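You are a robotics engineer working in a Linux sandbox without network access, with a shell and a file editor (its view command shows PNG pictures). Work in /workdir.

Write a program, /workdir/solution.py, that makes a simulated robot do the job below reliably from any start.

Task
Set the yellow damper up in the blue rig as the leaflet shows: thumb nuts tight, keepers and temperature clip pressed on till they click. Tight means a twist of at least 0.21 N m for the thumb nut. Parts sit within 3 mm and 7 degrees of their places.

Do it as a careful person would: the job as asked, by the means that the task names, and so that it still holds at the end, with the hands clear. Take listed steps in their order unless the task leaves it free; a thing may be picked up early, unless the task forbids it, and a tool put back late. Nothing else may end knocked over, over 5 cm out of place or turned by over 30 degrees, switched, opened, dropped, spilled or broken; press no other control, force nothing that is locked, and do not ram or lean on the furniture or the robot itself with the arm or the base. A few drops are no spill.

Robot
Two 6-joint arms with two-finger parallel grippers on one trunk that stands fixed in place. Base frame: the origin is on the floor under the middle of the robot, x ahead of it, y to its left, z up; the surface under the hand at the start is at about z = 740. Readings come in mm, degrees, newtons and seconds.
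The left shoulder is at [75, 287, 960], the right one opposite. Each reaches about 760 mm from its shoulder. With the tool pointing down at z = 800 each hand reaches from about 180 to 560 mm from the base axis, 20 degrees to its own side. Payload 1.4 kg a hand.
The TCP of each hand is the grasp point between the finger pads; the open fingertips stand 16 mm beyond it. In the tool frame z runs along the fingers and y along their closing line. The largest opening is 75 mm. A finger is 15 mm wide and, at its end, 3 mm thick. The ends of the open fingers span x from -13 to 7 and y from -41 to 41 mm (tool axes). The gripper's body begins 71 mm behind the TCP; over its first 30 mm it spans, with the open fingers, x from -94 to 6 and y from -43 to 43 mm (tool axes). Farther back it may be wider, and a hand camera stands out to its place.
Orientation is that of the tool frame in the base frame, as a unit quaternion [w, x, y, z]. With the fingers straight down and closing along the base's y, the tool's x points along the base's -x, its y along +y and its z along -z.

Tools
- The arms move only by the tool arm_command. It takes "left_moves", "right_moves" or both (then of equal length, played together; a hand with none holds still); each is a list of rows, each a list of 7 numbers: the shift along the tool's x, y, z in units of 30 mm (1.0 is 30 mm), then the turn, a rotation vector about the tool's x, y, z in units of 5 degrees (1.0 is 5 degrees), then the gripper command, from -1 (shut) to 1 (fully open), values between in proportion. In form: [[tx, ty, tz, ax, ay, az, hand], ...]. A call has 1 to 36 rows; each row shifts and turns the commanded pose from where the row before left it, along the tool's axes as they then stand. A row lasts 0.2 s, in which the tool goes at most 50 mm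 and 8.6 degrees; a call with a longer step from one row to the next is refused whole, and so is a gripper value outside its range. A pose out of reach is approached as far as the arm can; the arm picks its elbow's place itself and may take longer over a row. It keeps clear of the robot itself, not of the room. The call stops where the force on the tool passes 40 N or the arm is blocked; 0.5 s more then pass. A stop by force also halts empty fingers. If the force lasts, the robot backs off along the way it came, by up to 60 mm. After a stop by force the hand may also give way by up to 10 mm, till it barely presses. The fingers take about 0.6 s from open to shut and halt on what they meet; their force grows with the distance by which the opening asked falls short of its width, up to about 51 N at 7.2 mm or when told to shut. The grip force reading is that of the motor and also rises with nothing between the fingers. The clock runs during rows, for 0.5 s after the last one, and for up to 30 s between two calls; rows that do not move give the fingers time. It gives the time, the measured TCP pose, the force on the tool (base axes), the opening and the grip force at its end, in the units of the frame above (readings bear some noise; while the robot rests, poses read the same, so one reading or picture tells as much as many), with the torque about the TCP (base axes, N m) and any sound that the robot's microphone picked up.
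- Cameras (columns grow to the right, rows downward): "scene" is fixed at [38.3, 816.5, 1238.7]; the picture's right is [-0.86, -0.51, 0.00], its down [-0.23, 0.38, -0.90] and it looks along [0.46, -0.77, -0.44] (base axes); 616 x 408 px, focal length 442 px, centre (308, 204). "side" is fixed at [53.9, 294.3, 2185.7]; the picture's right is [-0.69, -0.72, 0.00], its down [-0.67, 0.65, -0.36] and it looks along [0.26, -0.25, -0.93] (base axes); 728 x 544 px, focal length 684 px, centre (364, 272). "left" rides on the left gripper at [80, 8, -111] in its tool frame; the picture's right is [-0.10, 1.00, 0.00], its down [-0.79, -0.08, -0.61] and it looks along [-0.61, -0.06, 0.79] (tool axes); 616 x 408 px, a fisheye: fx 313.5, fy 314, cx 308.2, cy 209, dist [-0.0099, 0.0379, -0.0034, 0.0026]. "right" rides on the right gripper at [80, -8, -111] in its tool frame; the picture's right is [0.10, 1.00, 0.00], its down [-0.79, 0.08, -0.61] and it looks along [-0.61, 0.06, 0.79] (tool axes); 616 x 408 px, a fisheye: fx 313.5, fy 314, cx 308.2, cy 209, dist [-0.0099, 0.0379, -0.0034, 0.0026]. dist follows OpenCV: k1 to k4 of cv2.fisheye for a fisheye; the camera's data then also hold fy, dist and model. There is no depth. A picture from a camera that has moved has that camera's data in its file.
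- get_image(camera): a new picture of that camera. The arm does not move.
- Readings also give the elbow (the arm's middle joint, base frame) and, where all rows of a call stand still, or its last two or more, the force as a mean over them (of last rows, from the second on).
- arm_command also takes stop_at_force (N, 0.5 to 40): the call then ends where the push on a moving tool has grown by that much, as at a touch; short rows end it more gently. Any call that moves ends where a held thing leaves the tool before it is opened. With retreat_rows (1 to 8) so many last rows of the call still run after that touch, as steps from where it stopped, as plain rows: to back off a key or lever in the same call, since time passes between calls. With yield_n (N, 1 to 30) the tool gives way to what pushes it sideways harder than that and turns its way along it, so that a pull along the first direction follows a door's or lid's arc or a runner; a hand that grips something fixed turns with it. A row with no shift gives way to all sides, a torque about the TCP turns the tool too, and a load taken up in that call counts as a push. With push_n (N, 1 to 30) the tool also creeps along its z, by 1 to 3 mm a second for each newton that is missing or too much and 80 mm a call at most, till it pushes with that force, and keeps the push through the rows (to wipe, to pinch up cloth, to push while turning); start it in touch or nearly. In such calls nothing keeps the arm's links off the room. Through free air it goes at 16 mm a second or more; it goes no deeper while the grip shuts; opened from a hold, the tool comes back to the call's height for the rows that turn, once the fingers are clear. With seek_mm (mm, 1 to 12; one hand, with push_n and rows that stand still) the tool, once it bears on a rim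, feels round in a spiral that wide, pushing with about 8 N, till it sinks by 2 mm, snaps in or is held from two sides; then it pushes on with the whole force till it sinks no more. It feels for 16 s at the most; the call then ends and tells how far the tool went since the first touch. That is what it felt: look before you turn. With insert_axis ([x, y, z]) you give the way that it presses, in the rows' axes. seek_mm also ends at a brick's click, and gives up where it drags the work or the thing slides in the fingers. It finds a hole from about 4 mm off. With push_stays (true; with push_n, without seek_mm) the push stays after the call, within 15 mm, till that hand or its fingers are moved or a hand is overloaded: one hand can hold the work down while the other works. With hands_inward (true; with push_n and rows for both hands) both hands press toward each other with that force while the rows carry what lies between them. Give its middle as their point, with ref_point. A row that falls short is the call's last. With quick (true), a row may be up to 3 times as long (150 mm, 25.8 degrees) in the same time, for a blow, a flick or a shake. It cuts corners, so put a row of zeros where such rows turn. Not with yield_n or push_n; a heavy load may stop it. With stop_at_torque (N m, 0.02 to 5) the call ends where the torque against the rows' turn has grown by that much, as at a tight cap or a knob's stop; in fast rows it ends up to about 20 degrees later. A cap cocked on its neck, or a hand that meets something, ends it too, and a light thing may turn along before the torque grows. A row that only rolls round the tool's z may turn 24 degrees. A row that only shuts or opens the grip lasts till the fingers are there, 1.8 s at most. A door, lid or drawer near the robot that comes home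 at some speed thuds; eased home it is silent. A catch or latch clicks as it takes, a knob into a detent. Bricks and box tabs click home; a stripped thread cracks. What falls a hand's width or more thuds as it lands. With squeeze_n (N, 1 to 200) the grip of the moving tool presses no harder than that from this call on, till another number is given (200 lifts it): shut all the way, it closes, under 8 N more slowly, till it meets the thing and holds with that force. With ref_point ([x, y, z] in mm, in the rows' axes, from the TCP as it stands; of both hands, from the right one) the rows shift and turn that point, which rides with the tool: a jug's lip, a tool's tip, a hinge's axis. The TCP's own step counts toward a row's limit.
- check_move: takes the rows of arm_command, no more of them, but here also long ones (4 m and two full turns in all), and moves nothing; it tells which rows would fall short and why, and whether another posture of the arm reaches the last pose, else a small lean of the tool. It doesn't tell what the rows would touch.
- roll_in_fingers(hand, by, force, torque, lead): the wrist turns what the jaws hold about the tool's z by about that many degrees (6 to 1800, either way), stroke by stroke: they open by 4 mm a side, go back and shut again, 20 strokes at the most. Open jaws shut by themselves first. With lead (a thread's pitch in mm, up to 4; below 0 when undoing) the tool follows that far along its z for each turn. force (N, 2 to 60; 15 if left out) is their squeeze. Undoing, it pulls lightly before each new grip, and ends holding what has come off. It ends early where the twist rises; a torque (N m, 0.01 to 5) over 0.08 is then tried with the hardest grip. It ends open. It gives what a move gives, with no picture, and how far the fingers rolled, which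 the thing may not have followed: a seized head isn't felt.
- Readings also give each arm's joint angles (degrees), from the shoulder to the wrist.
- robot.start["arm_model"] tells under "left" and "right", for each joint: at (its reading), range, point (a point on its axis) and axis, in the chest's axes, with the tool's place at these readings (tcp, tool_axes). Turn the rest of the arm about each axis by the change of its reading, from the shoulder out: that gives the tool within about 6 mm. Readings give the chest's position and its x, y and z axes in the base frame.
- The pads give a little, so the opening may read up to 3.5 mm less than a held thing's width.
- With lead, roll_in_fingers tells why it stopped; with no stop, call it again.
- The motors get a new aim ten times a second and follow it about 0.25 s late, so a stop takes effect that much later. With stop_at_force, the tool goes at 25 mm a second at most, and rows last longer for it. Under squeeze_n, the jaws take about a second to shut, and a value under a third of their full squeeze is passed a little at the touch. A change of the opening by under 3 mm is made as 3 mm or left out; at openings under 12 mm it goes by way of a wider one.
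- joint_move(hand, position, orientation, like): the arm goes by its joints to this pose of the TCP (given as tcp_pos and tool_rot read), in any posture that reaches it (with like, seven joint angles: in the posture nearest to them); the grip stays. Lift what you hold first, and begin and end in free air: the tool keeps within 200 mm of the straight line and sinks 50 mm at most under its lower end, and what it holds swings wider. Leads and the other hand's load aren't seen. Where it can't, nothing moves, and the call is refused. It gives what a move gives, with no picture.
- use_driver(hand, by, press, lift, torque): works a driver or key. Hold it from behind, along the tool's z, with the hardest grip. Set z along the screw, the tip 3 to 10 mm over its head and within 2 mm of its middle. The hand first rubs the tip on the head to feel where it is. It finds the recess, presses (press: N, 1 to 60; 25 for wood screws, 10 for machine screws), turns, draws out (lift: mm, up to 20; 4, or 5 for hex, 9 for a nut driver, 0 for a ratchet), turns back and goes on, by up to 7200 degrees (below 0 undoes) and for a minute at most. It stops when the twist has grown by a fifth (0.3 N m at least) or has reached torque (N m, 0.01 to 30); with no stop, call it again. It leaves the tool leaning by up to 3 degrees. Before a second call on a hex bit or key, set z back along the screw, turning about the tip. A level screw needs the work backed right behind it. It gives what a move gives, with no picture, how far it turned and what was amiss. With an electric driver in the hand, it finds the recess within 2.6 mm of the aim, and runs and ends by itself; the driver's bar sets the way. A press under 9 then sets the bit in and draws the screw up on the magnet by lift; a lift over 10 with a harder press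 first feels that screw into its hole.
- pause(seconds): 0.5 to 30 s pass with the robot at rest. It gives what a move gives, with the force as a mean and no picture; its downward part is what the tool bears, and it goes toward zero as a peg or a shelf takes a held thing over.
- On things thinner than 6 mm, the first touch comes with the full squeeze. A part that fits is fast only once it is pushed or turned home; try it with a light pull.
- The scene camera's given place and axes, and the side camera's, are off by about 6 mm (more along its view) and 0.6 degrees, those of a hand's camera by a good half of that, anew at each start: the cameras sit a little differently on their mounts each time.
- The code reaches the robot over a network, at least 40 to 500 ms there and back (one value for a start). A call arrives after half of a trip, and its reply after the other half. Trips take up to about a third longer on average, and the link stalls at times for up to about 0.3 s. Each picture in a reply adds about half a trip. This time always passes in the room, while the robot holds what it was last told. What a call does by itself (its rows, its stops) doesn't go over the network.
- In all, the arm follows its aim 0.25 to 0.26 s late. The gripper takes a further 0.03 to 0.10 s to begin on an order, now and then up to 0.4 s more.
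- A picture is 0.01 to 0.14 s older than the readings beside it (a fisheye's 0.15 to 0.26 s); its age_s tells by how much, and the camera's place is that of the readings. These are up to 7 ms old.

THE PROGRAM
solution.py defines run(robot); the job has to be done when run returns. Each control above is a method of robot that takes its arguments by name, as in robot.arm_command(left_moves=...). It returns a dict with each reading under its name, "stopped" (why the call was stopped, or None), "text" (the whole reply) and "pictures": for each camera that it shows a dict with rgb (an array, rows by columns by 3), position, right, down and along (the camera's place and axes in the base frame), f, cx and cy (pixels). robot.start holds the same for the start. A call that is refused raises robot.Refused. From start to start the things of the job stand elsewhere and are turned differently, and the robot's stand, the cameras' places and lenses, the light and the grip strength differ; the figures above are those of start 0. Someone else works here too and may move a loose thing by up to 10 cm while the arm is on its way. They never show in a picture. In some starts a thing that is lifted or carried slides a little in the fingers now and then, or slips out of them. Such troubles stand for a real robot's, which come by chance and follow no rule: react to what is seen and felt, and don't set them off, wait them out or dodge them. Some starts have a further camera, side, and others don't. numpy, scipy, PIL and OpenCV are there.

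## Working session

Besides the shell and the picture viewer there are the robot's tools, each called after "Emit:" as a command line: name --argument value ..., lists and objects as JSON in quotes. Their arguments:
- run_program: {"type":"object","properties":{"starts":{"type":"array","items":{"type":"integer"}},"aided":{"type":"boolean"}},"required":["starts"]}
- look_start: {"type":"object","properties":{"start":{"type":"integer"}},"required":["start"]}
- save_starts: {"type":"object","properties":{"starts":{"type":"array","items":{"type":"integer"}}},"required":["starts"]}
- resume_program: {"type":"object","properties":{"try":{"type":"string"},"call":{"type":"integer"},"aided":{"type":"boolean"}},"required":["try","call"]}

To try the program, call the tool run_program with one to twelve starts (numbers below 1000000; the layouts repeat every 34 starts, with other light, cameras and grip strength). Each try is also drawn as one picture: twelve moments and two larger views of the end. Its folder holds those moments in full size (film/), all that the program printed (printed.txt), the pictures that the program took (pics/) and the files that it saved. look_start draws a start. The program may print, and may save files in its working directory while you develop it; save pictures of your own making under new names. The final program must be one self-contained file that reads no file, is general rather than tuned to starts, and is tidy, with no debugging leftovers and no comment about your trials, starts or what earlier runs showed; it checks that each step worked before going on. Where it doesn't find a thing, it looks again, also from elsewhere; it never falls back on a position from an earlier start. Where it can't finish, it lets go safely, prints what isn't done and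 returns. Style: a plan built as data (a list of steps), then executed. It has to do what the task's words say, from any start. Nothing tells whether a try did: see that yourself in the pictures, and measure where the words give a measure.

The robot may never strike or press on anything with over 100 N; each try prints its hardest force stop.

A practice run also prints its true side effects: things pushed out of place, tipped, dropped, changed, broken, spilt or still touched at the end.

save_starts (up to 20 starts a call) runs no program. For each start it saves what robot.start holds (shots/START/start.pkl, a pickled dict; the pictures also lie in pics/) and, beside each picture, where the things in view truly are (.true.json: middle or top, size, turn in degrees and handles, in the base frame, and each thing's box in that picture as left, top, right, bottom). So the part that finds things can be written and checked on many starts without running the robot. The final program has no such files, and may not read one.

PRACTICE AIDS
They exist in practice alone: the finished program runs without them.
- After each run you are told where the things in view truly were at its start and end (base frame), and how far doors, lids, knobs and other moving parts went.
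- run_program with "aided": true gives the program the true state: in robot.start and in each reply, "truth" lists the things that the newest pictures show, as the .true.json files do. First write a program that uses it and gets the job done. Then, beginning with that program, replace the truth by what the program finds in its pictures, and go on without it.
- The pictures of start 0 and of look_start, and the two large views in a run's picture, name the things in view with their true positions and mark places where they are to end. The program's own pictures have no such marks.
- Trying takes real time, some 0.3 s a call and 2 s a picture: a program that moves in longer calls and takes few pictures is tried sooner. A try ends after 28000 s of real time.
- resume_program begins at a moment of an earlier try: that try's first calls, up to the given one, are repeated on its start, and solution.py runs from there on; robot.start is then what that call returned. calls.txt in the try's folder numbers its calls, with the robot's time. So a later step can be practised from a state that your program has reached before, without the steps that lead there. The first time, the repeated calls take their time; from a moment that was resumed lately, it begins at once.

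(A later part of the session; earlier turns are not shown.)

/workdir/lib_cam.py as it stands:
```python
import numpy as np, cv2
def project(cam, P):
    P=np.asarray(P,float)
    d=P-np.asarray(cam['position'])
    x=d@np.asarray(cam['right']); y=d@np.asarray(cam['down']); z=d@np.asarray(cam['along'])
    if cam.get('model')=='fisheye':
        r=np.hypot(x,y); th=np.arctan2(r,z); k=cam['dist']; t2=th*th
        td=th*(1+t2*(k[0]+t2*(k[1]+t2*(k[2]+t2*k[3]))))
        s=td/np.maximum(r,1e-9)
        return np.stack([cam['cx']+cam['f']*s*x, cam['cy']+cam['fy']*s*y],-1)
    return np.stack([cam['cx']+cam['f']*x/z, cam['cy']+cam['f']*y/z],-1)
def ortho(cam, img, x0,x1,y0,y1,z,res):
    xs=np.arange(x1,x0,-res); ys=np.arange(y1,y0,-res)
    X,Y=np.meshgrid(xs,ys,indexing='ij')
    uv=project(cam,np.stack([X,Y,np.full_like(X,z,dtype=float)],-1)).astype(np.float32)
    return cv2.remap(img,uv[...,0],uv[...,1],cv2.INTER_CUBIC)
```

View /workdir/runs/003_start0/film.png

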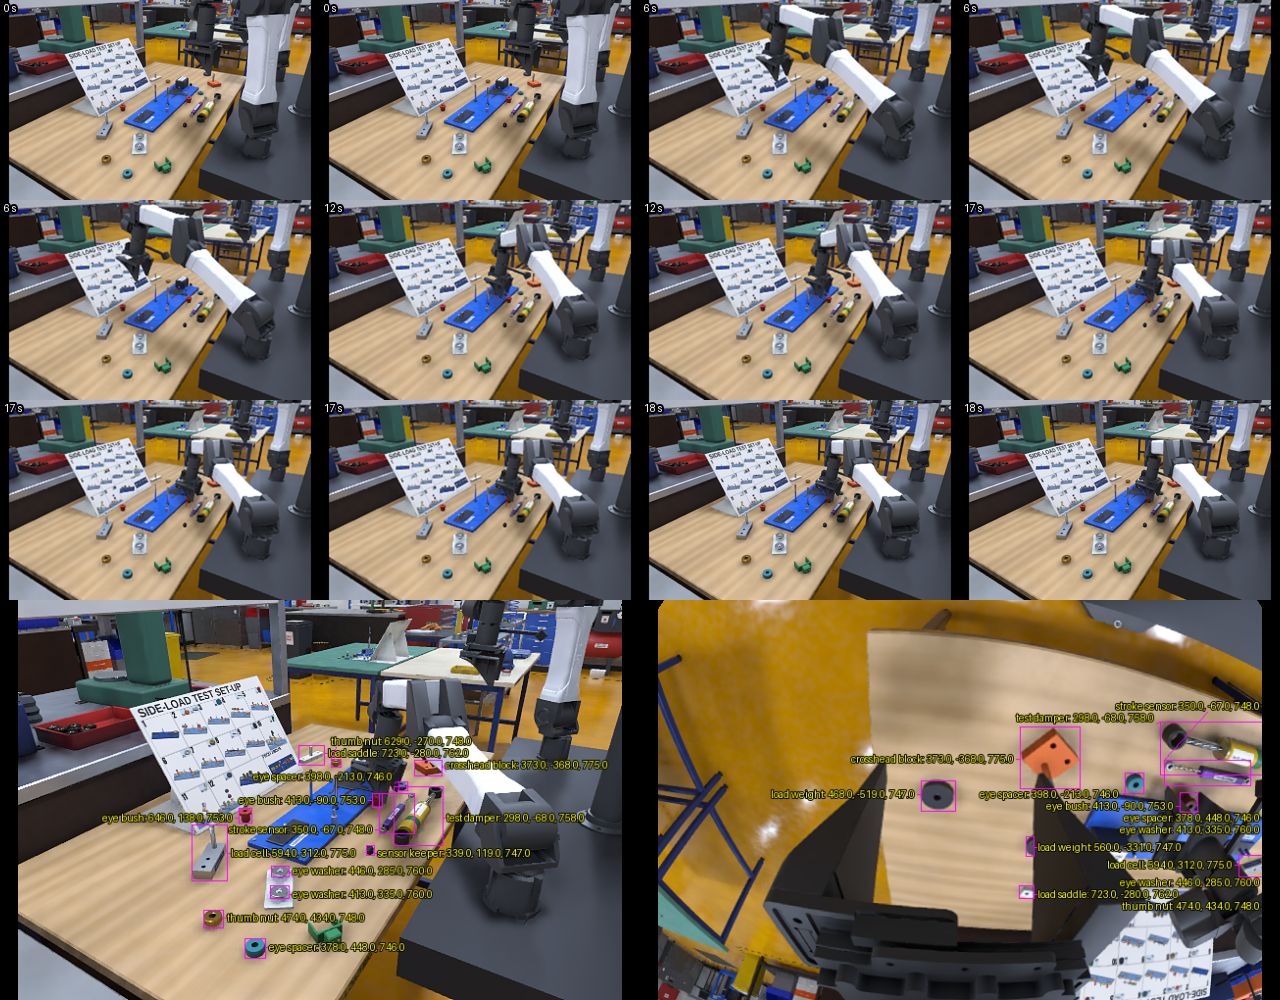

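```bash
cd /workdir; cat > k0.py <<'E'
import pickle,numpy as np
from scipy.spatial.transform import Rotation as Rot
np.set_printoptions(suppress=True,precision=3,linewidth=200)
for s in (0,3,5,35):
  d=pickle.load(open(f'shots/{s}/start.pkl','rb'))
  for h in ('left','right'):
    m=d['arm_model'][h]
    at=np.array(m['at']);P=np.array(m['point']);A=np.array(m['axis']);tcp=np.array(m['tcp']);T=np.array(m['tool_axes']).T
    # undo joints from the wrist inwards
    P=P.copy();A=A.copy()
    for j in [6,5,4,3,1,0]:
        R=Rot.from_rotvec(-np.radians(at[j])*A[j]/np.linalg.norm(A[j])).as_matrix()
        for k in range(j+1,7):
            P[k]=P[j]+R@(P[k]-P[j]);A[k]=R@A[k]
        tcp=P[j]+R@(tcp-P[j]);T=R@T
    if s==0: print(h);print(np.c_[P,A]);print(T)
    print(tcp)
E
python3 k0.py
```

```text
left
[[ 60.    300.    -40.9     0.      0.     -1.   ]
 [ 79.99  299.947   0.      0.      1.      0.   ]
 [ 79.99  299.947   0.      0.      0.      0.   ]
 [ 79.998 299.968 264.028   0.      1.     -0.   ]
 [ 20.075 299.976 508.997   0.      1.     -0.   ]
 [-19.465 300.022 582.963  -1.      0.      0.   ]
 [ 19.997 264.679 582.912   0.      1.     -0.   ]]
[[ 1.  0. -0.]
 [-0.  0. -1.]
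 [-0.  1.  0.]]
[ 63.985 133.733 582.966]
right
[[  60.    -300.     -40.9      0.       0.       1.   ]
 [  80.02  -299.926    0.       0.       1.       0.   ]
 [  80.02  -299.926    0.       0.       0.       0.   ]
 [  80.002 -300.005  263.993    0.       1.      -0.   ]
 [  19.971 -300.009  509.016    0.       1.      -0.   ]
 [ -19.519 -300.038  583.082    1.      -0.      -0.   ]
 [  19.988 -264.799  583.094   -0.       1.      -0.   ]]
[[ 1. -0. -0.]
 [-0. -0.  1.]
 [-0. -1. -0.]]
[  63.993 -133.761  583.032]
[ 64.013 133.77  582.829]
[  64.    -133.705  582.89 ]
[ 63.922 133.649 583.012]
[  64.112 -133.707  583.037]
[ 64.058 133.709 582.949]
[  64.046 -133.712  582.902]
```

```bash
cd /workdir; cat > kin.py <<'E'
import numpy as np
from scipy.spatial.transform import Rotation as Rot
SIDE={'left':1.0,'right':-1.0}
LO=np.array([-148,-88,2,-88,2,-118.]); HI=np.array([173,118,175,88,178,118.])
def rot(axis,deg):
    return Rot.from_rotvec(np.radians(deg)*np.asarray(axis,float)).as_matrix()
def chain(h):
    s=SIDE[h]
    P=np.array([[60,300*s,960],[80,300*s,960],[80,300*s,1224],[20,300*s,1469],[20,300*s,1543],[20,300*s,1543.]])
    A=np.array([[0,0,-s],[0,1,0],[0,1,0],[0,1,0],[-s,0,0],[0,1,0.]])
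    return P,A,np.array([64,133.7*s,1543]),np.array([[1,0,0],[0,0,s],[0,-s,0.]]).T
def fk(h,q,full=False):
    P,A,t,T=chain(h)
    R=np.eye(3);o=np.zeros(3);pts=[];ax=[]
    for j in range(6):
        pts.append(R@P[j]+o);ax.append(R@A[j])
        Rj=rot(A[j],q[j]); o=o+R@(P[j]-Rj@P[j]); R=R@Rj
    if full: return R@t+o,R@T,np.array(pts),np.array(ax)
    return R@t+o,R@T
def ik(h,p,R):
    s=SIDE[h]
    W=p-44*R[:,0]-166.3*R[:,2]
    dx,dy=W[0]-60,W[1]-300*s
    az=np.arctan2(dy,dx); u=np.array([np.cos(az),np.sin(az),0]); n=np.array([-u[1],u[0],0])
    z=R[:,2]; lu,lz=z@u,z[2]; sn=np.hypot(lu,lz)
    q5=np.arctan2(sn,-s*(z@n)); pitch=np.arctan2(lu,lz)%(2*np.pi)
    r=np.hypot(dx,dy)-20-74*lu/sn; v=W[2]-960-74*lz/sn
    L1,L2,b=264,np.hypot(245,60),np.arctan2(60,245)
    c=(r*r+v*v-L1*L1-L2*L2)/(2*L1*L2)
    if abs(c)>1: return None
    e=np.arccos(c); q2=np.arctan2(r,v)-np.arctan2(L2*np.sin(e),L1+L2*np.cos(e)); q3=e+b
    x0=u*np.cos(pitch)-np.array([0,0,1])*np.sin(pitch)
    q6=-s*np.arctan2(np.cross(x0,R[:,0])@z,x0@R[:,0])
    return np.degrees([-s*az,q2,q3,pitch-q2-q3,q5,q6])
def margin(q):
    return -99 if q is None else float(min((q-LO).min(),(HI-q).min(),q[2]-13.8))
def tool(yaw=0,pitch=0):
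    return rot([0,0,1],yaw)@rot([0,1,0],-pitch)@np.diag([-1.,1,-1])
def pose(r,h):
    q=r[h+'_tool_rot']
    return np.array(r[h+'_tcp_pos']), Rot.from_quat([q[1],q[2],q[3],q[0]]).as_matrix()
def joints(r,h):
    return np.array(r[h+'_joint angles'])[[0,1,3,4,5,6]]
E
cat > k1.py <<'E'
from kin import *
import pickle
np.set_printoptions(suppress=True,precision=2,linewidth=200)
for s in (0,3,35):
  d=pickle.load(open(f'shots/{s}/start.pkl','rb'))
  for h in SIDE:
    p,R=pose(d,h);q=joints(d,h);p2,R2=fk(h,q)
    print(p2-p,np.degrees(Rot.from_matrix(R2@R.T).as_rotvec()),ik(h,p,R)-q)
for h in SIDE:
    q=np.array([20,50,60,40,70,50.]);print(ik(h,*fk(h,q)))
d=pickle.load(open(f'shots/0/start.pkl','rb'))['pictures']
def ray(c,u,v):
    r=c['along']+c['right']*(u-c['cx'])/c['f']+c['down']*(v-c['cy'])/c['f'];return c['position'],r/np.linalg.norm(r)
def tri(rs):
    A=sum(np.eye(3)-np.outer(r,r) for o,r in rs);b=sum((np.eye(3)-np.outer(r,r))@o for o,r in rs);return np.linalg.solve(A,b)
for a,b in (((113,110),(98,199)),((243,77),(265,76)),((178,238),(179,296))):
    print(tri([ray(d['scene'],*a),ray(d['side'],*b)]))
# max radial reach
for z in (750,800,850,900):
  for pitch in (0,10,20,30,45,60,75):
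    out=[]
    for yaw in (0,30,60,90,110):
        best=0
        for x in range(200,900,4):
            if margin(ik('left',np.array([x,300,z]),tool(yaw,pitch)))>3: best=x
        out.append(best-60)
    print(z,pitch,out)
E
python3 k1.py
```

```text
[ 0.26 -0.05  0.01] [-0.04 -0.12 -0.04] [-0.    0.05 -0.04  0.1  -0.05  0.04]
[ 0.12  0.17 -0.18] [-0.09 -0.11 -0.06] [-0.03  0.13 -0.16  0.18 -0.   -0.09]
[ 0.47 -0.09  0.02] [ 0.04 -0.07  0.14] [-0.04 -0.04  0.05  0.06 -0.03 -0.18]
[0.06 0.12 0.04] [-0.01  0.05 -0.03] [-0.02 -0.05  0.08 -0.08 -0.02 -0.05]
[-0.23  0.38  0.32] [-0.06 -0.01 -0.07] [ 0.11 -0.06  0.14 -0.11  0.05  0.18]
[ 0.13 -0.44 -0.43] [-0.08  0.15  0.01] [ 0.09 -0.09  0.   -0.07  0.05  0.1 ]
[20. 50. 60. 40. 70. 50.]
[20. 50. 60. 40. 70. 50.]
[ 839.08  248.2  1011.25]
[ 830.47 -167.29 1013.85]
[694.27 251.93 752.89]
750 0 [488, 496, 508, 532, 548]
750 10 [532, 532, 532, 532, 532]
750 20 [572, 568, 552, 532, 516]
750 30 [616, 604, 572, 528, -60]
750 45 [672, 656, 600, 516, -60]
750 60 [716, 696, 620, -60, -60]
750 75 [744, 720, 644, -60, -60]
800 0 [484, 488, 504, 524, 540]
800 10 [524, 524, 528, 528, 528]
800 20 [568, 564, 548, 524, 508]
800 30 [612, 600, 568, 520, -60]
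800 45 [672, 652, 596, 508, -60]
800 60 [720, 696, 620, -60, -60]
800 75 [752, 728, 648, -60, -60]
850 0 [472, 476, 492, 512, 528]
850 10 [516, 516, 516, 512, 508]
850 20 [560, 552, 536, 512, 484]
850 30 [600, 592, 556, 504, -60]
850 45 [664, 644, 588, 488, -60]
850 60 [716, 692, 616, -60, -60]
850 75 [756, 728, 648, -60, -60]
900 0 [444, 452, 468, 488, 504]
900 10 [500, 496, 496, 488, 480]
900 20 [544, 536, 520, 484, 448]
900 30 [588, 576, 540, 476, -60]
900 45 [652, 632, 572, 452, -60]
900 60 [712, 688, 604, -60, -60]
900 75 [752, 728, 644, -60, -60]
```

```bash
cd /workdir; cat > dv.py <<'E'
import numpy as np, pickle, time
from kin import *
np.set_printoptions(suppress=True,precision=2,linewidth=200)
def rows_to(p0,R0,p1,R1,g,step=35,ang=6):
    rv=Rot.from_matrix(R0.T@R1).as_rotvec()
    n=int(max(1,np.ceil(np.linalg.norm(p1-p0)/step),np.ceil(np.degrees(np.linalg.norm(rv))/ang)))
    rows=[];R=R0
    for i in range(n):
        rows.append([float(a) for a in list(R.T@(p1-p0)/n/30)+list(np.degrees(rv)/n/5)+[g]])
        R=R@Rot.from_rotvec(rv/n).as_matrix()
    return rows
class D:
    def __init__(s,robot):
        s.rb=robot;s.r=robot.start;s.log=[]
        s.cmd={h:pose(s.r,h) for h in SIDE};s.g={h:1.0 for h in SIDE};s.n=0
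    def go(s,h,p1,R1=None,g=None,step=35,ang=6,hold=0,quiet=False,**kw):
        p,R=s.cmd[h]; R1=R if R1 is None else R1; p1=np.array(p1,float)
        if margin(ik(h,p1,R1))<1: print('UNREACH',h,p1); return None
        if g is not None: s.g[h]=g
        rows=rows_to(p,R,p1,R1,s.g[h],step,ang)+[[0]*6+[s.g[h]]]*hold
        for i in range(0,len(rows),36):
            s.r=s.rb.arm_command(**{h+'_moves':rows[i:i+36]},**kw);s.n+=1
        s.cmd[h]=(p1,R1)
        q,Q=pose(s.r,h)
        if not quiet: print(s.n,h,'cmd',p1,'err',q-p1,np.degrees(Rot.from_matrix(Q@R1.T).as_rotvec()),'F',s.r[h+'_ft_force'],'w',s.r[h+'_grip_width'],s.r['stopped'])
        return s.r
    def pic(s,h,tag=''):
        r=s.rb.get_image(camera=h);s.n+=1
        c=dict(r['pictures'][h]);c['read']={k:v for k,v in s.r.items() if k not in('pictures','text')};c['cam']=h;c['tag']=tag;c['truth']=r.get('truth');c['n']=s.n
        s.log.append(c);return c
    def save(s): pickle.dump(s.log,open('log.pkl','wb'))
E
cat > solution.py <<'E'
import sys; sys.path.insert(0,'/workdir')
from dv import *
def run(robot):
    d=D(robot)
    for h,ys,home in (('left',(215,130,50),[300,400,980]),('right',(-130,-50,30),[300,-400,980])):
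        d.go(h,[450,ys[0],1000],tool(0,30))
        for y in ys:
            for z,a in ((880,55),(930,60),(980,68)):
                x=694+(z-753)*0.56-58
                while margin(ik(h,np.array([x,y,z]),tool(0,a)))<4: x-=5
                d.go(h,[x,y,z],tool(0,a),hold=1); d.pic(h)
        d.go(h,[450,ys[0],1000],tool(0,30))
        d.go(h,home,tool(0,0))
    h='left'
    p=np.array([300,400,980.])
    for dx in (0,0,1,2,3,4,6,8,12,10,8,6,4,2,0,0,-5,0):
        d.go(h,p+[dx,dx,-dx])
    d.save()
E
```

```text
(no output)
```

Emit:
run_program --starts '[0]'

```text
start 0: the program ran to its end; ended at 61 s after 60 calls; force stops 0; side effects: none; picture: runs/004_start0/film.png
truly, at the start (base frame, mm): load cell middle [594.0, 312.0, 775.0], turned -65.0 degrees; crosshead block middle [373.0, -368.0, 775.0], turned 142.0 degrees; test damper middle [298.0, -68.0, 758.0], turned -89.0 degrees; eye spacer middle [378.0, 448.0, 746.0], turned 140.0 degrees; eye bush middle [646.0, 138.0, 753.0], turned 30.0 degrees; eye washer middle [413.0, 335.0, 760.0], turned -57.0 degrees; load weight middle [560.0, -331.0, 747.0], turned 106.0 degrees; eye spacer middle [398.0, -213.0, 746.0], turned -94.0 degrees; eye bush middle [413.0, -89.0, 753.0], turned -24.0 degrees; eye washer middle [446.0, 285.0, 760.0], turned -57.0 degrees; load weight middle [468.0, -519.0, 747.0], turned 161.0 degrees; stroke sensor middle [350.0, -67.0, 748.0], turned -88.0 degrees; load saddle middle [723.0, -280.0, 762.0], turned 171.0 degrees; thumb nut middle [474.0, 434.0, 748.0], turned 126.0 degrees; sensor keeper middle [339.0, 119.0, 747.0], turned -66.0 degrees; thumb nut middle [629.0, -270.0, 748.0], turned 53.0 degrees
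truly, at the end (base frame, mm): load cell middle [594.0, 312.0, 775.0], turned -65.0 degrees; crosshead block middle [373.0, -368.0, 775.0], turned 142.0 degrees; test damper middle [298.0, -68.0, 758.0], turned -89.0 degrees; eye spacer middle [378.0, 448.0, 746.0], turned 140.0 degrees; eye bush middle [646.0, 138.0, 753.0], turned 30.0 degrees; eye washer middle [413.0, 335.0, 760.0], turned -57.0 degrees; load weight middle [560.0, -331.0, 747.0], turned 106.0 degrees; eye spacer middle [398.0, -213.0, 746.0], turned -94.0 degrees; eye bush middle [413.0, -89.0, 753.0], turned -24.0 degrees; eye washer middle [446.0, 285.0, 760.0], turned -57.0 degrees; load weight middle [468.0, -519.0, 747.0], turned 161.0 degrees; stroke sensor middle [350.0, -67.0, 748.0], turned -88.0 degrees; load saddle middle [723.0, -280.0, 762.0], turned 171.0 degrees; thumb nut middle [474.0, 434.0, 748.0], turned 126.0 degrees; sensor keeper middle [339.0, 119.0, 747.0], turned -66.0 degrees; thumb nut middle [629.0, -270.0, 748.0], turned 53.0 degrees
5, -0.8] w 75.0 None
33 right cmd [718.12 -50.   980.  ] err [ -2.02  -4.2  -22.7 ] [-0.45  2.5   0.25] F [-0.2, -1.9, -1.6] w 75.0 None
35 right cmd [647.12  30.   880.  ] err [ 5.88  5.4  23.1 ] [ 1.68 -2.64  1.  ] F [0.4, -0.2, 0.8] w 75.0 None
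37 right cmd [655.12  30.   930.  ] err [  0.78   0.8  -16.8 ] [0.14 1.08 0.21] F [5.1, 3.3, -0.1] w 75.0 None
39 right cmd [668.12  30.   980.  ] err [ -2.02  -2.9  -31.5 ] [-1.14  3.16  0.06] F [0.2, -0.6, -1.8] w 75.0 None
41 right cmd [ 450. -130. 1000.] err [10.1  4.  -2.2] [-0.83 -2.16  0.01] F [0.6, 1.8, 0.4] w 75.0 None
42 right cmd [ 300. -400.  980.] err [5.6 2.2 5.3] [-1.03 -2.52 -1.72] F [-0.5, -0.4, 0.2] w 75.0 None
43 left cmd [300. 400. 980.] err [4.4 0.  2.3] [ 0.11 -1.03  0.23] F [0.8, -0.3, 1.1] w 75.0 None
44 left cmd [300. 400. 980.] err [4.4 0.  2.2] [ 0.11 -0.92  0.23] F [0.1, -0.5, 0.2] w 75.0 None
45 left cmd [301. 401. 979.] err [ 3.4 -0.8  3.2] [ 0.11 -0.92  0.23] F [-0.4, -0.2, 0.9] w 75.0 None
46 left cmd [302. 402. 978.] err [ 2.4 -1.5  4.2] [ 0.11 -0.92  0.11] F [-0.1, -0.6, -0.5] w 75.0 None
47 left cmd [303. 403. 977.] err [ 1.4 -2.3  5.1] [ 0.11 -0.92  0.  ] F [-0.1, -0.6, 0.3] w 75.0 None
48 left cmd [304. 404. 976.] err [ 0.4 -3.   5.1] [ 0.11 -0.8  -0.11] F [-0.6, -0.5, 1.2] w 75.0 None
49 left cmd [306. 406. 974.] err [-0.6 -3.7  3.8] [-0.11 -0.34  0.  ] F [-1.4, -0.8, -0.2] w 75.0 None
50 left cmd [308. 408. 972.] err [-1.8 -4.1  3.6] [-0.11 -0.23  0.  ] F [-1.5, -0.5, -0.2] w 75.0 None
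51 left cmd [312. 412. 968.] err [-3.5 -4.5  1.9] [-0.23  0.23  0.11] F [-1.8, -1.9, -0.2] w 75.0 None
52 left cmd [310. 410. 970.] err [-0.9 -2.4 -0.3] [-0.23  0.23  0.  ] F [0.1, 0.0, -1.0] w 75.0 None
53 left cmd [308. 408. 972.] err [ 1.  -0.6 -2.1] [-0.23  0.23  0.  ] F [-0.2, -0.2, 0.2] w 75.0 None
54 left cmd [306. 406. 974.] err [ 3.   0.7 -4.1] [-0.34  0.23 -0.11] F [1.0, 0.0, 0.7] w 75.0 None
55 left cmd [304. 404. 976.] err [ 4.1  2.  -5.2] [-0.34  0.34 -0.23] F [1.5, 0.4, 1.1] w 75.0 None
56 left cmd [302. 402. 978.] err [ 4.5  3.1 -3.8] [-0.23  0.   -0.23] F [2.8, 2.0, 1.2] w 75.0 None
57 left cmd [300. 400. 980.] err [ 4.7  4.2 -3.4] [-0.23 -0.11 -0.23] F [2.7, 2.2, 0.7] w 75.0 None
58 left cmd [300. 400. 980.] err [ 4.4  3.9 -3.1] [-0.23 -0.11 -0.23] F [1.7, 1.6, 1.1] w 75.0 None
59 left cmd [295. 395. 985.] err [ 5.9  4.3 -2.7] [-0.11 -0.34 -0.46] F [1.2, 2.1, 1.0] w 75.0 None
60 left cmd [300. 400. 980.] err [ 0.  -0.5  2.3] [-0.11 -0.23 -0.23] F [-0.4, 0.2, -0.3] w 75.0 None
```

```bash
cd /workdir; head -40 runs/004_start0/printed.txt | cut -c1-130; cat > l1.py <<'E'
import pickle,cv2,numpy as np
from lib_cam import *
L=pickle.load(open('runs/004_start0/log.pkl','rb'))
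O=np.array([694.,252,753]);U=np.array([-8.6,-415.5,0]);U/=np.linalg.norm(U);V=np.array([145,-3,258.]);V/=np.linalg.norm(V)
res=0.3
a,b=np.meshgrid(np.arange(-20,440,res),np.arange(310,-20,-res))
P=O+a[...,None]*U+b[...,None]*V
out=[]
for c in L:
    uv=project(c,P).astype(np.float32)
    out.append(cv2.remap(c['rgb'][...,::-1].copy(),uv[...,0],uv[...,1],cv2.INTER_LANCZOS4))
pickle.dump(out,open('v/leaf.pkl','wb'))
sm=[cv2.resize(o,None,fx=1/3,fy=1/3,interpolation=cv2.INTER_AREA) for o in out]
cv2.imwrite('v/a.png',np.vstack([np.hstack(sm[i*3:i*3+3]) for i in range(6)])[:,:])
E
python3 l1.py
```

```text
1 left cmd [ 450.  215. 1000.] err [-3.3 -3.6  4. ] [-0.67  0.34  0.29] F [0.0, -0.7, 0.7] w 75.0 None
2 left cmd [707.12 215.   880.  ] err [-7.92 -5.7   0.9 ] [-0.81  1.25 -0.42] F [-5.3, 0.4, 0.3] w 75.0 None
4 left cmd [735.12 215.   930.  ] err [ 0.68 -8.   16.2 ] [-1.08 -1.91 -0.89] F [-6.6, 0.5, -1.0] w 75.0 None
6 left cmd [763.12 215.   980.  ] err [-2.82 -8.2  13.4 ] [-0.82 -0.97 -0.83] F [-6.9, 0.7, -1.4] w 75.0 None
8 left cmd [707.12 130.   880.  ] err [ 5.68 -2.6  23.1 ] [-0.86 -2.64 -0.83] F [-2.1, 0.4, 0.8] w 75.0 None
10 left cmd [735.12 130.   930.  ] err [ 2.88 -5.9  22.5 ] [-1.76 -2.67 -0.62] F [-5.9, 1.6, -0.3] w 75.0 None
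12 left cmd [753.12 130.   980.  ] err [-3.42 -4.8  13.8 ] [-1.08 -0.4  -0.86] F [-1.4, 0.7, 0.7] w 75.0 None
14 left cmd [697.12  50.   880.  ] err [ 0.18 -0.8   2.6 ] [-0.03  0.23 -1.18] F [-4.9, 2.6, -0.8] w 75.0 None
16 left cmd [705.12  50.   930.  ] err [ -4.62   2.   -35.8 ] [ 0.58  3.54 -0.32] F [0.5, -0.2, -1.3] w 75.0 None
18 left cmd [718.12  50.   980.  ] err [  0.68   1.4  -16.5 ] [-0.35  1.57 -0.1 ] F [5.3, -1.6, 0.2] w 75.0 None
20 left cmd [ 450.  215. 1000.] err [12.9 -2.6  0.8] [ 0.07 -2.05  1.09] F [2.0, -1.4, 1.2] w 75.0 None
21 left cmd [300. 400. 980.] err [ 9.6 -1.   3.2] [ 0.46 -2.18  1.49] F [0.9, 0.0, 1.4] w 75.0 None
22 right cmd [ 450. -130. 1000.] err [-10.7  -3.5  -3.6] [0.06 1.76 1.56] F [-2.5, -0.8, -1.6] w 75.0 None
23 right cmd [ 707.12 -130.    880.  ] err [-5.72  4.6   7.1 ] [0.66 0.74 0.47] F [-6.1, -1.0, 0.1] w 75.0 None
25 right cmd [ 735.12 -130.    930.  ] err [ 1.18  8.7  11.1 ] [ 1.22 -1.59  1.1 ] F [-0.8, 0.6, 0.6] w 75.0 None
27 right cmd [ 753.12 -130.    980.  ] err [ -6.32   6.2  -30.3 ] [-0.26  3.73  0.79] F [-0.6, 1.4, -0.8] w 75.0 None
29 right cmd [697.12 -50.   880.  ] err [ 0.48 -1.1   1.5 ] [-0.17 -0.28  1.07] F [-5.2, -2.2, -0.1] w 75.0 None
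31 right cmd [705.12 -50.   930.  ] err [  0.18  -1.3  -13.9 ] [0.24 1.08 0.27] F [2.6, 0.5, -0.8] w 75.0 None
33 right cmd [718.12 -50.   980.  ] err [ -2.02  -4.2  -22.7 ] [-0.45  2.5   0.25] F [-0.2, -1.9, -1.6] w 75.0 None
35 right cmd [647.12  30.   880.  ] err [ 5.88  5.4  23.1 ] [ 1.68 -2.64  1.  ] F [0.4, -0.2, 0.8] w 75.0 None
37 right cmd [655.12  30.   930.  ] err [  0.78   0.8  -16.8 ] [0.14 1.08 0.21] F [5.1, 3.3, -0.1] w 75.0 None
39 right cmd [668.12  30.   980.  ] err [ -2.02  -2.9  -31.5 ] [-1.14  3.16  0.06] F [0.2, -0.6, -1.8] w 75.0 None
41 right cmd [ 450. -130. 1000.] err [10.1  4.  -2.2] [-0.83 -2.16  0.01] F [0.6, 1.8, 0.4] w 75.0 None
42 right cmd [ 300. -400.  980.] err [5.6 2.2 5.3] [-1.03 -2.52 -1.72] F [-0.5, -0.4, 0.2] w 75.0 None
43 left cmd [300. 400. 980.] err [4.4 0.  2.3] [ 0.11 -1.03  0.23] F [0.8, -0.3, 1.1] w 75.0 None
44 left cmd [300. 400. 980.] err [4.4 0.  2.2] [ 0.11 -0.92  0.23] F [0.1, -0.5, 0.2] w 75.0 None
45 left cmd [301. 401. 979.] err [ 3.4 -0.8  3.2] [ 0.11 -0.92  0.23] F [-0.4, -0.2, 0.9] w 75.0 None
46 left cmd [302. 402. 978.] err [ 2.4 -1.5  4.2] [ 0.11 -0.92  0.11] F [-0.1, -0.6, -0.5] w 75.0 None
47 left cmd [303. 403. 977.] err [ 1.4 -2.3  5.1] [ 0.11 -0.92  0.  ] F [-0.1, -0.6, 0.3] w 75.0 None
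48 left cmd [304. 404. 976.] err [ 0.4 -3.   5.1] [ 0.11 -0.8  -0.11] F [-0.6, -0.5, 1.2] w 75.0 None
49 left cmd [306. 406. 974.] err [-0.6 -3.7  3.8] [-0.11 -0.34  0.  ] F [-1.4, -0.8, -0.2] w 75.0 None
50 left cmd [308. 408. 972.] err [-1.8 -4.1  3.6] [-0.11 -0.23  0.  ] F [-1.5, -0.5, -0.2] w 75.0 None
51 left cmd [312. 412. 968.] err [-3.5 -4.5  1.9] [-0.23  0.23  0.11] F [-1.8, -1.9, -0.2] w 75.0 None
52 left cmd [310. 410. 970.] err [-0.9 -2.4 -0.3] [-0.23  0.23  0.  ] F [0.1, 0.0, -1.0] w 75.0 None
53 left cmd [308. 408. 972.] err [ 1.  -0.6 -2.1] [-0.23  0.23  0.  ] F [-0.2, -0.2, 0.2] w 75.0 None
54 left cmd [306. 406. 974.] err [ 3.   0.7 -4.1] [-0.34  0.23 -0.11] F [1.0, 0.0, 0.7] w 75.0 None
55 left cmd [304. 404. 976.] err [ 4.1  2.  -5.2] [-0.34  0.34 -0.23] F [1.5, 0.4, 1.1] w 75.0 None
56 left cmd [302. 402. 978.] err [ 4.5  3.1 -3.8] [-0.23  0.   -0.23] F [2.8, 2.0, 1.2] w 75.0 None
57 left cmd [300. 400. 980.] err [ 4.7  4.2 -3.4] [-0.23 -0.11 -0.23] F [2.7, 2.2, 0.7] w 75.0 None
58 left cmd [300. 400. 980.] err [ 4.4  3.9 -3.1] [-0.23 -0.11 -0.23] F [1.7, 1.6, 1.1] w 75.0 None
```

View /workdir/v/a.png

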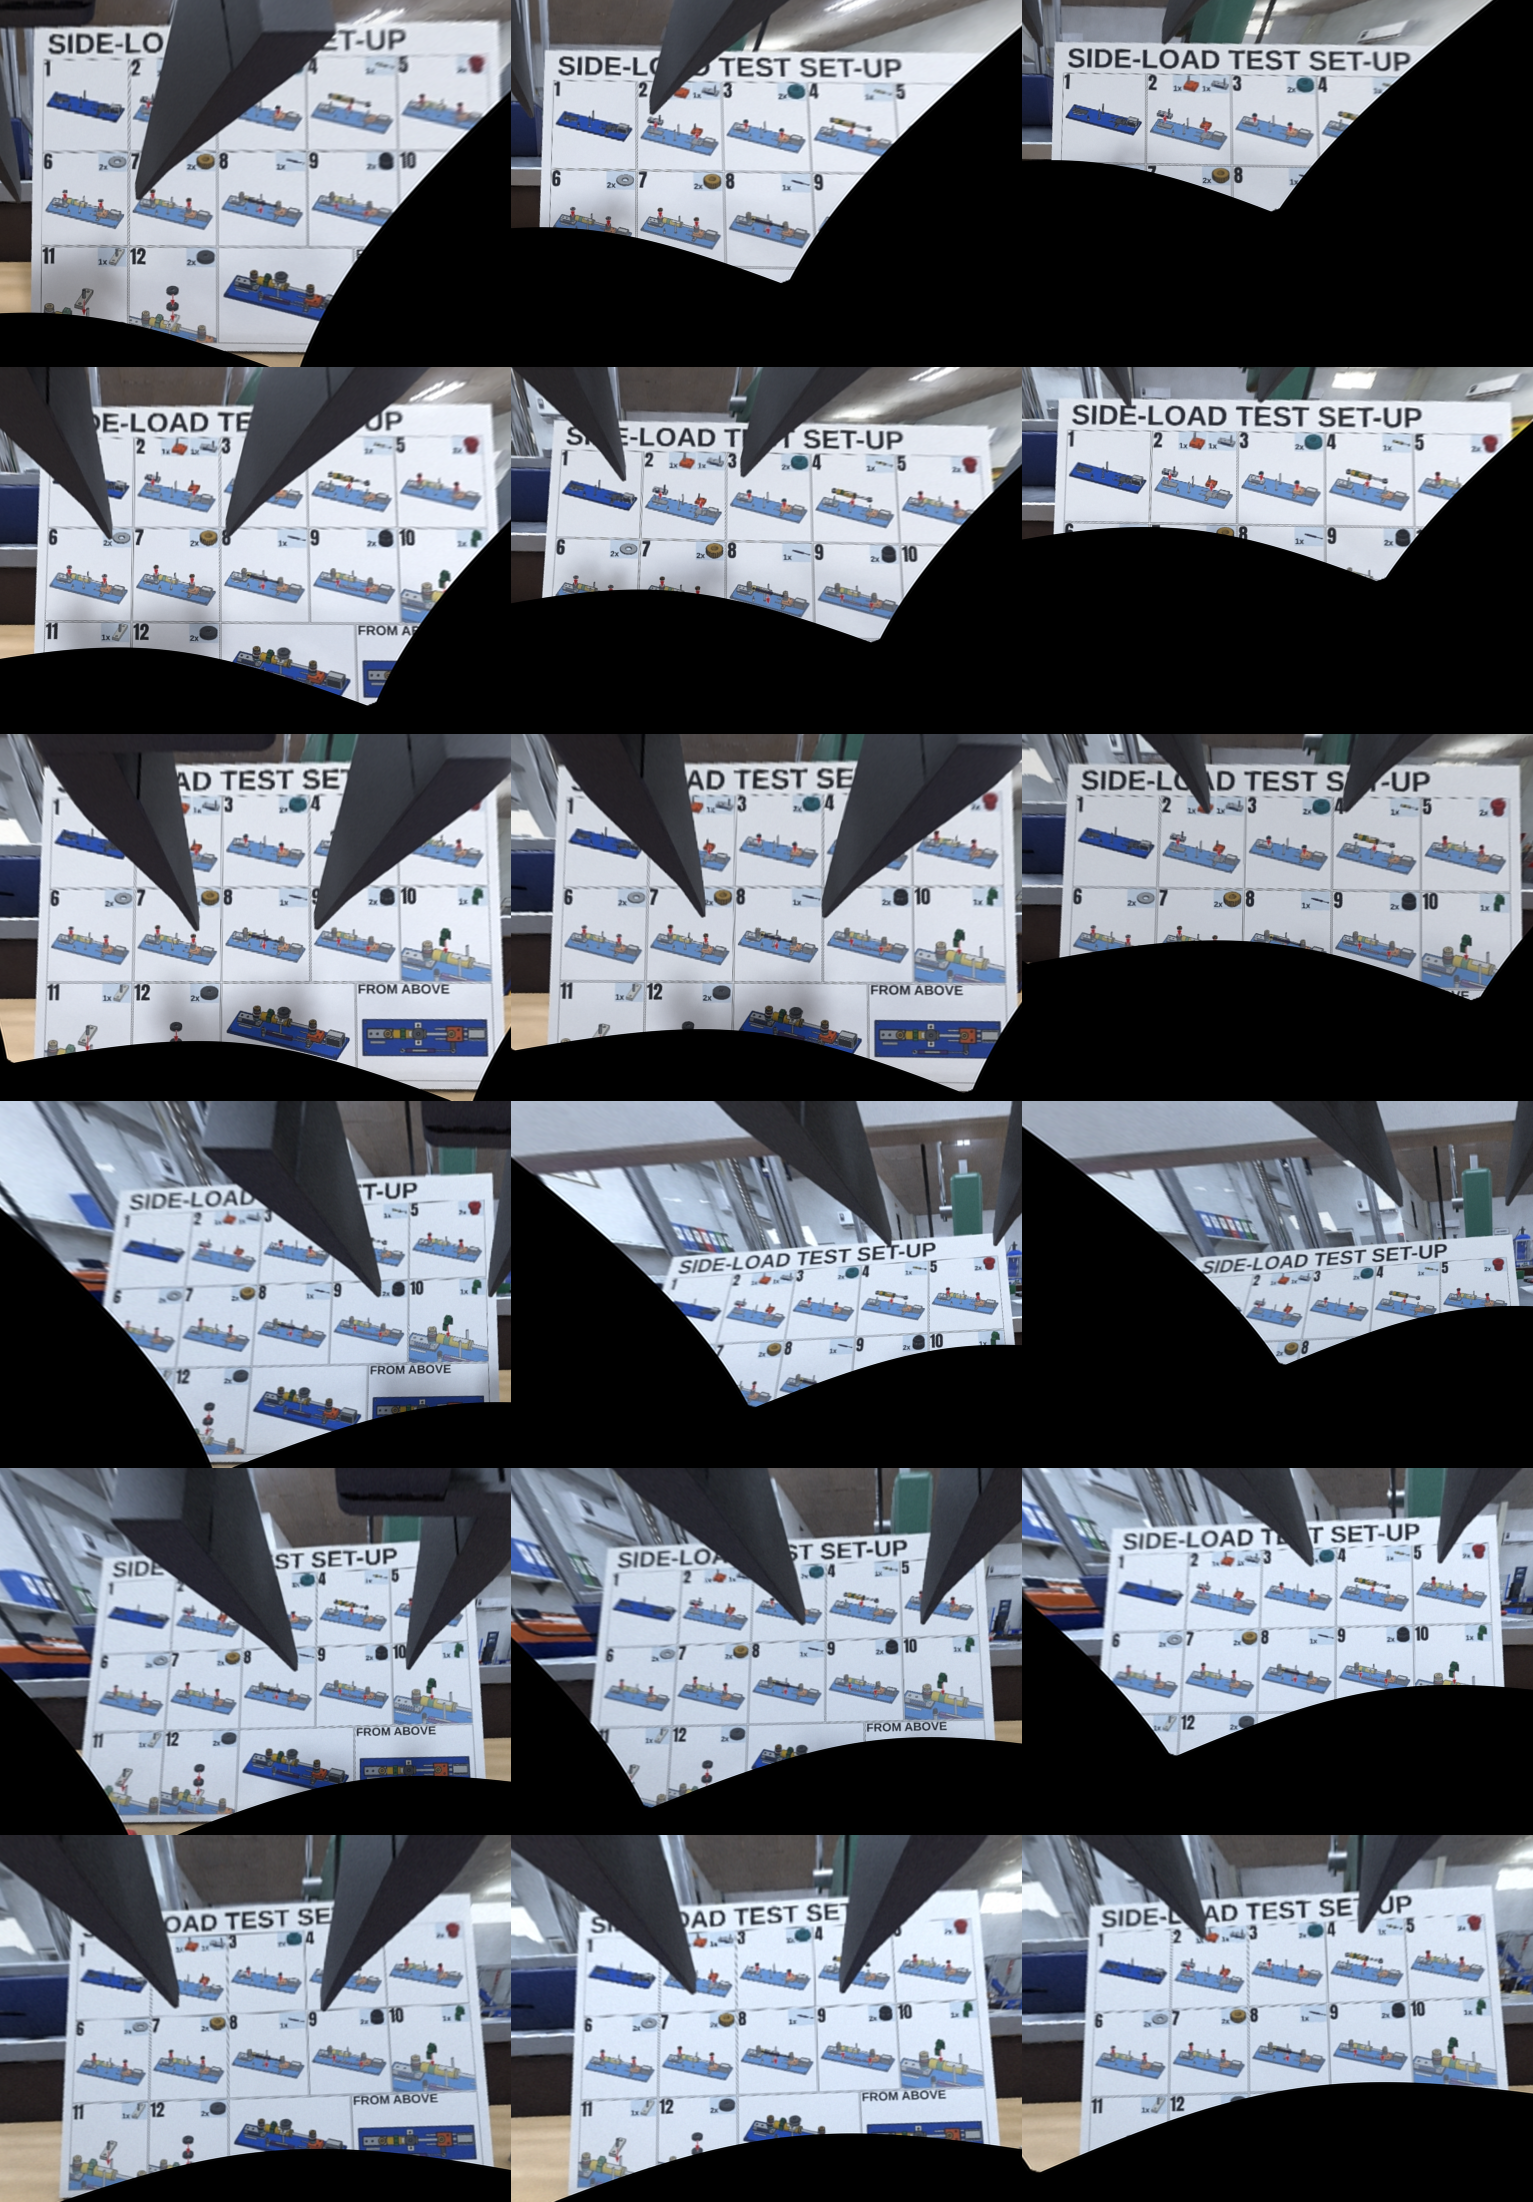

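```bash
cd /workdir; python3 -c "
import pickle,cv2,numpy as np
o=pickle.load(open('v/leaf.pkl','rb'))
a=o[6][590:1060,640:1500]
b=o[0][730:1040,90:950]
c=o[5][190:470,380:1240]
cv2.imwrite('v/a.png',cv2.resize(np.vstack([c,a,b]),None,fx=1.7,fy=1.7,interpolation=cv2.INTER_CUBIC))
"
```

```text
(no output)
```

View /workdir/v/a.png

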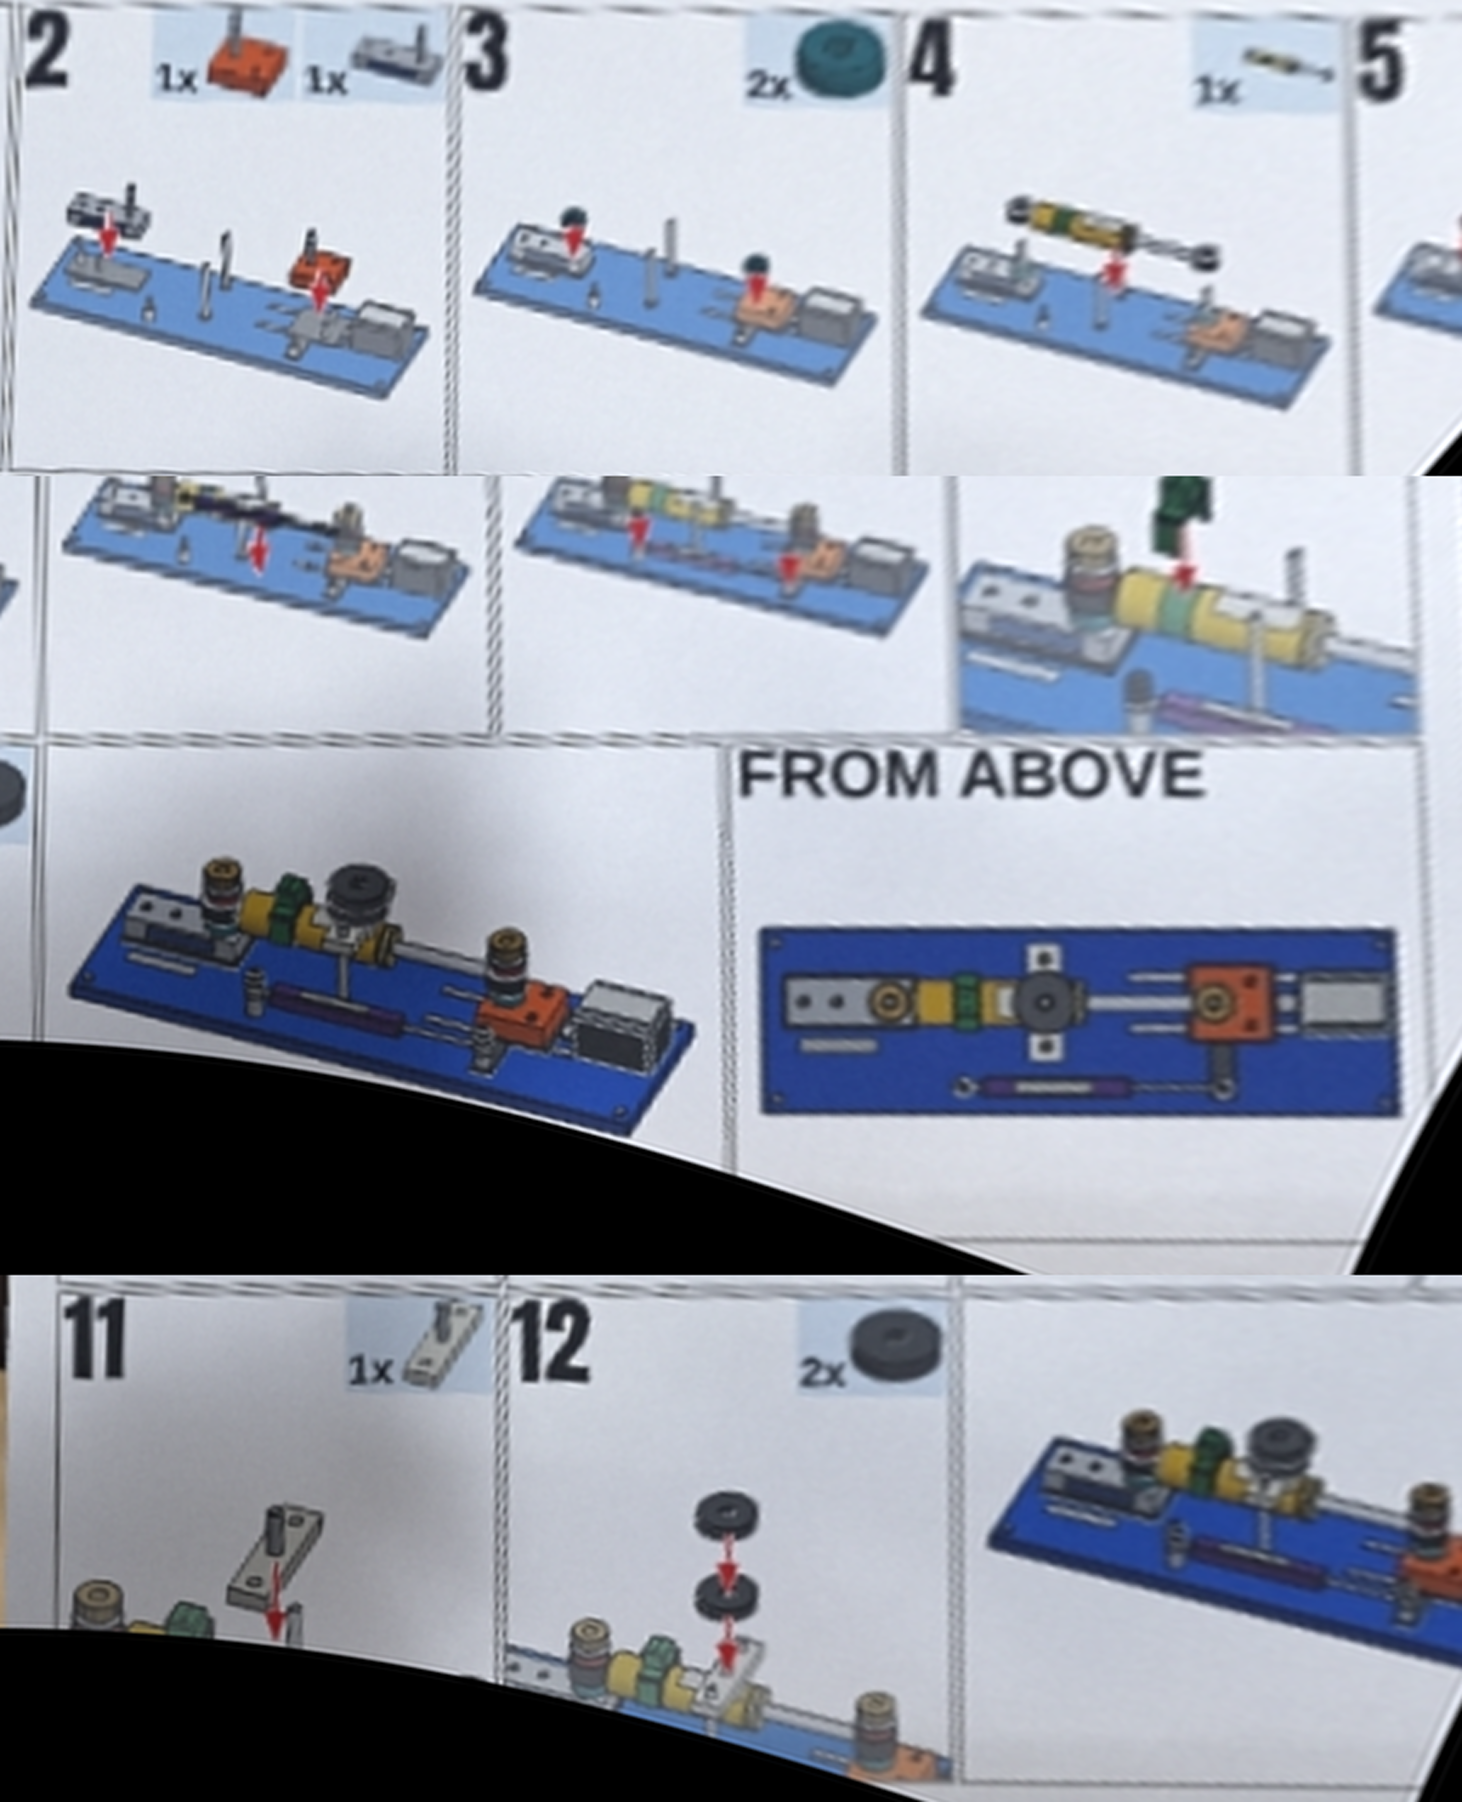

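```bash
cd /workdir
cat > solution.py <<'E'
import sys; sys.path.insert(0,'/workdir')
from dv import *
def run(robot):
    t0=time.time()
    d=D(robot);out=[]
    def both(qs,hold=0):
        kw={}
        for h in SIDE:
            p,R=fk(h,qs[h]); kw[h+'_moves']=rows_to(*d.cmd[h],p,R,1,45,8); d.cmd[h]=(p,R)
        n=max(len(v) for v in kw.values())+hold
        for v in kw.values(): v+=[[0]*6+[1]]*(n-len(v))
        r=robot.arm_command(**kw)
        out.append(({h:qs[h].copy() for h in qs},{k:v for k,v in r.items() if k not in('pictures','text')}))
    for P,a in (([330,330,920],0),([540,250,920],15)):
        q0={h:ik(h,np.array(P)*[1,SIDE[h],1],tool(0,a)) for h in SIDE}
        both(q0)
        seq=list(np.arange(0,3.1,.5))+[3,3]+list(np.arange(2.5,-3.1,-.5))+[-3,-3,3,3,-3,-3,1.5,-1.5,3,3.2,3.4,3.6,3.7,3.8,3.9,0]
        for x in seq: both({h:q0[h]+x*np.array([1,1,-1,1,1,1]) for h in SIDE})
    pickle.dump(out,open('fr.pkl','wb'))
    print(t0,time.time()-t0)
E
```

```text
(no output)
```

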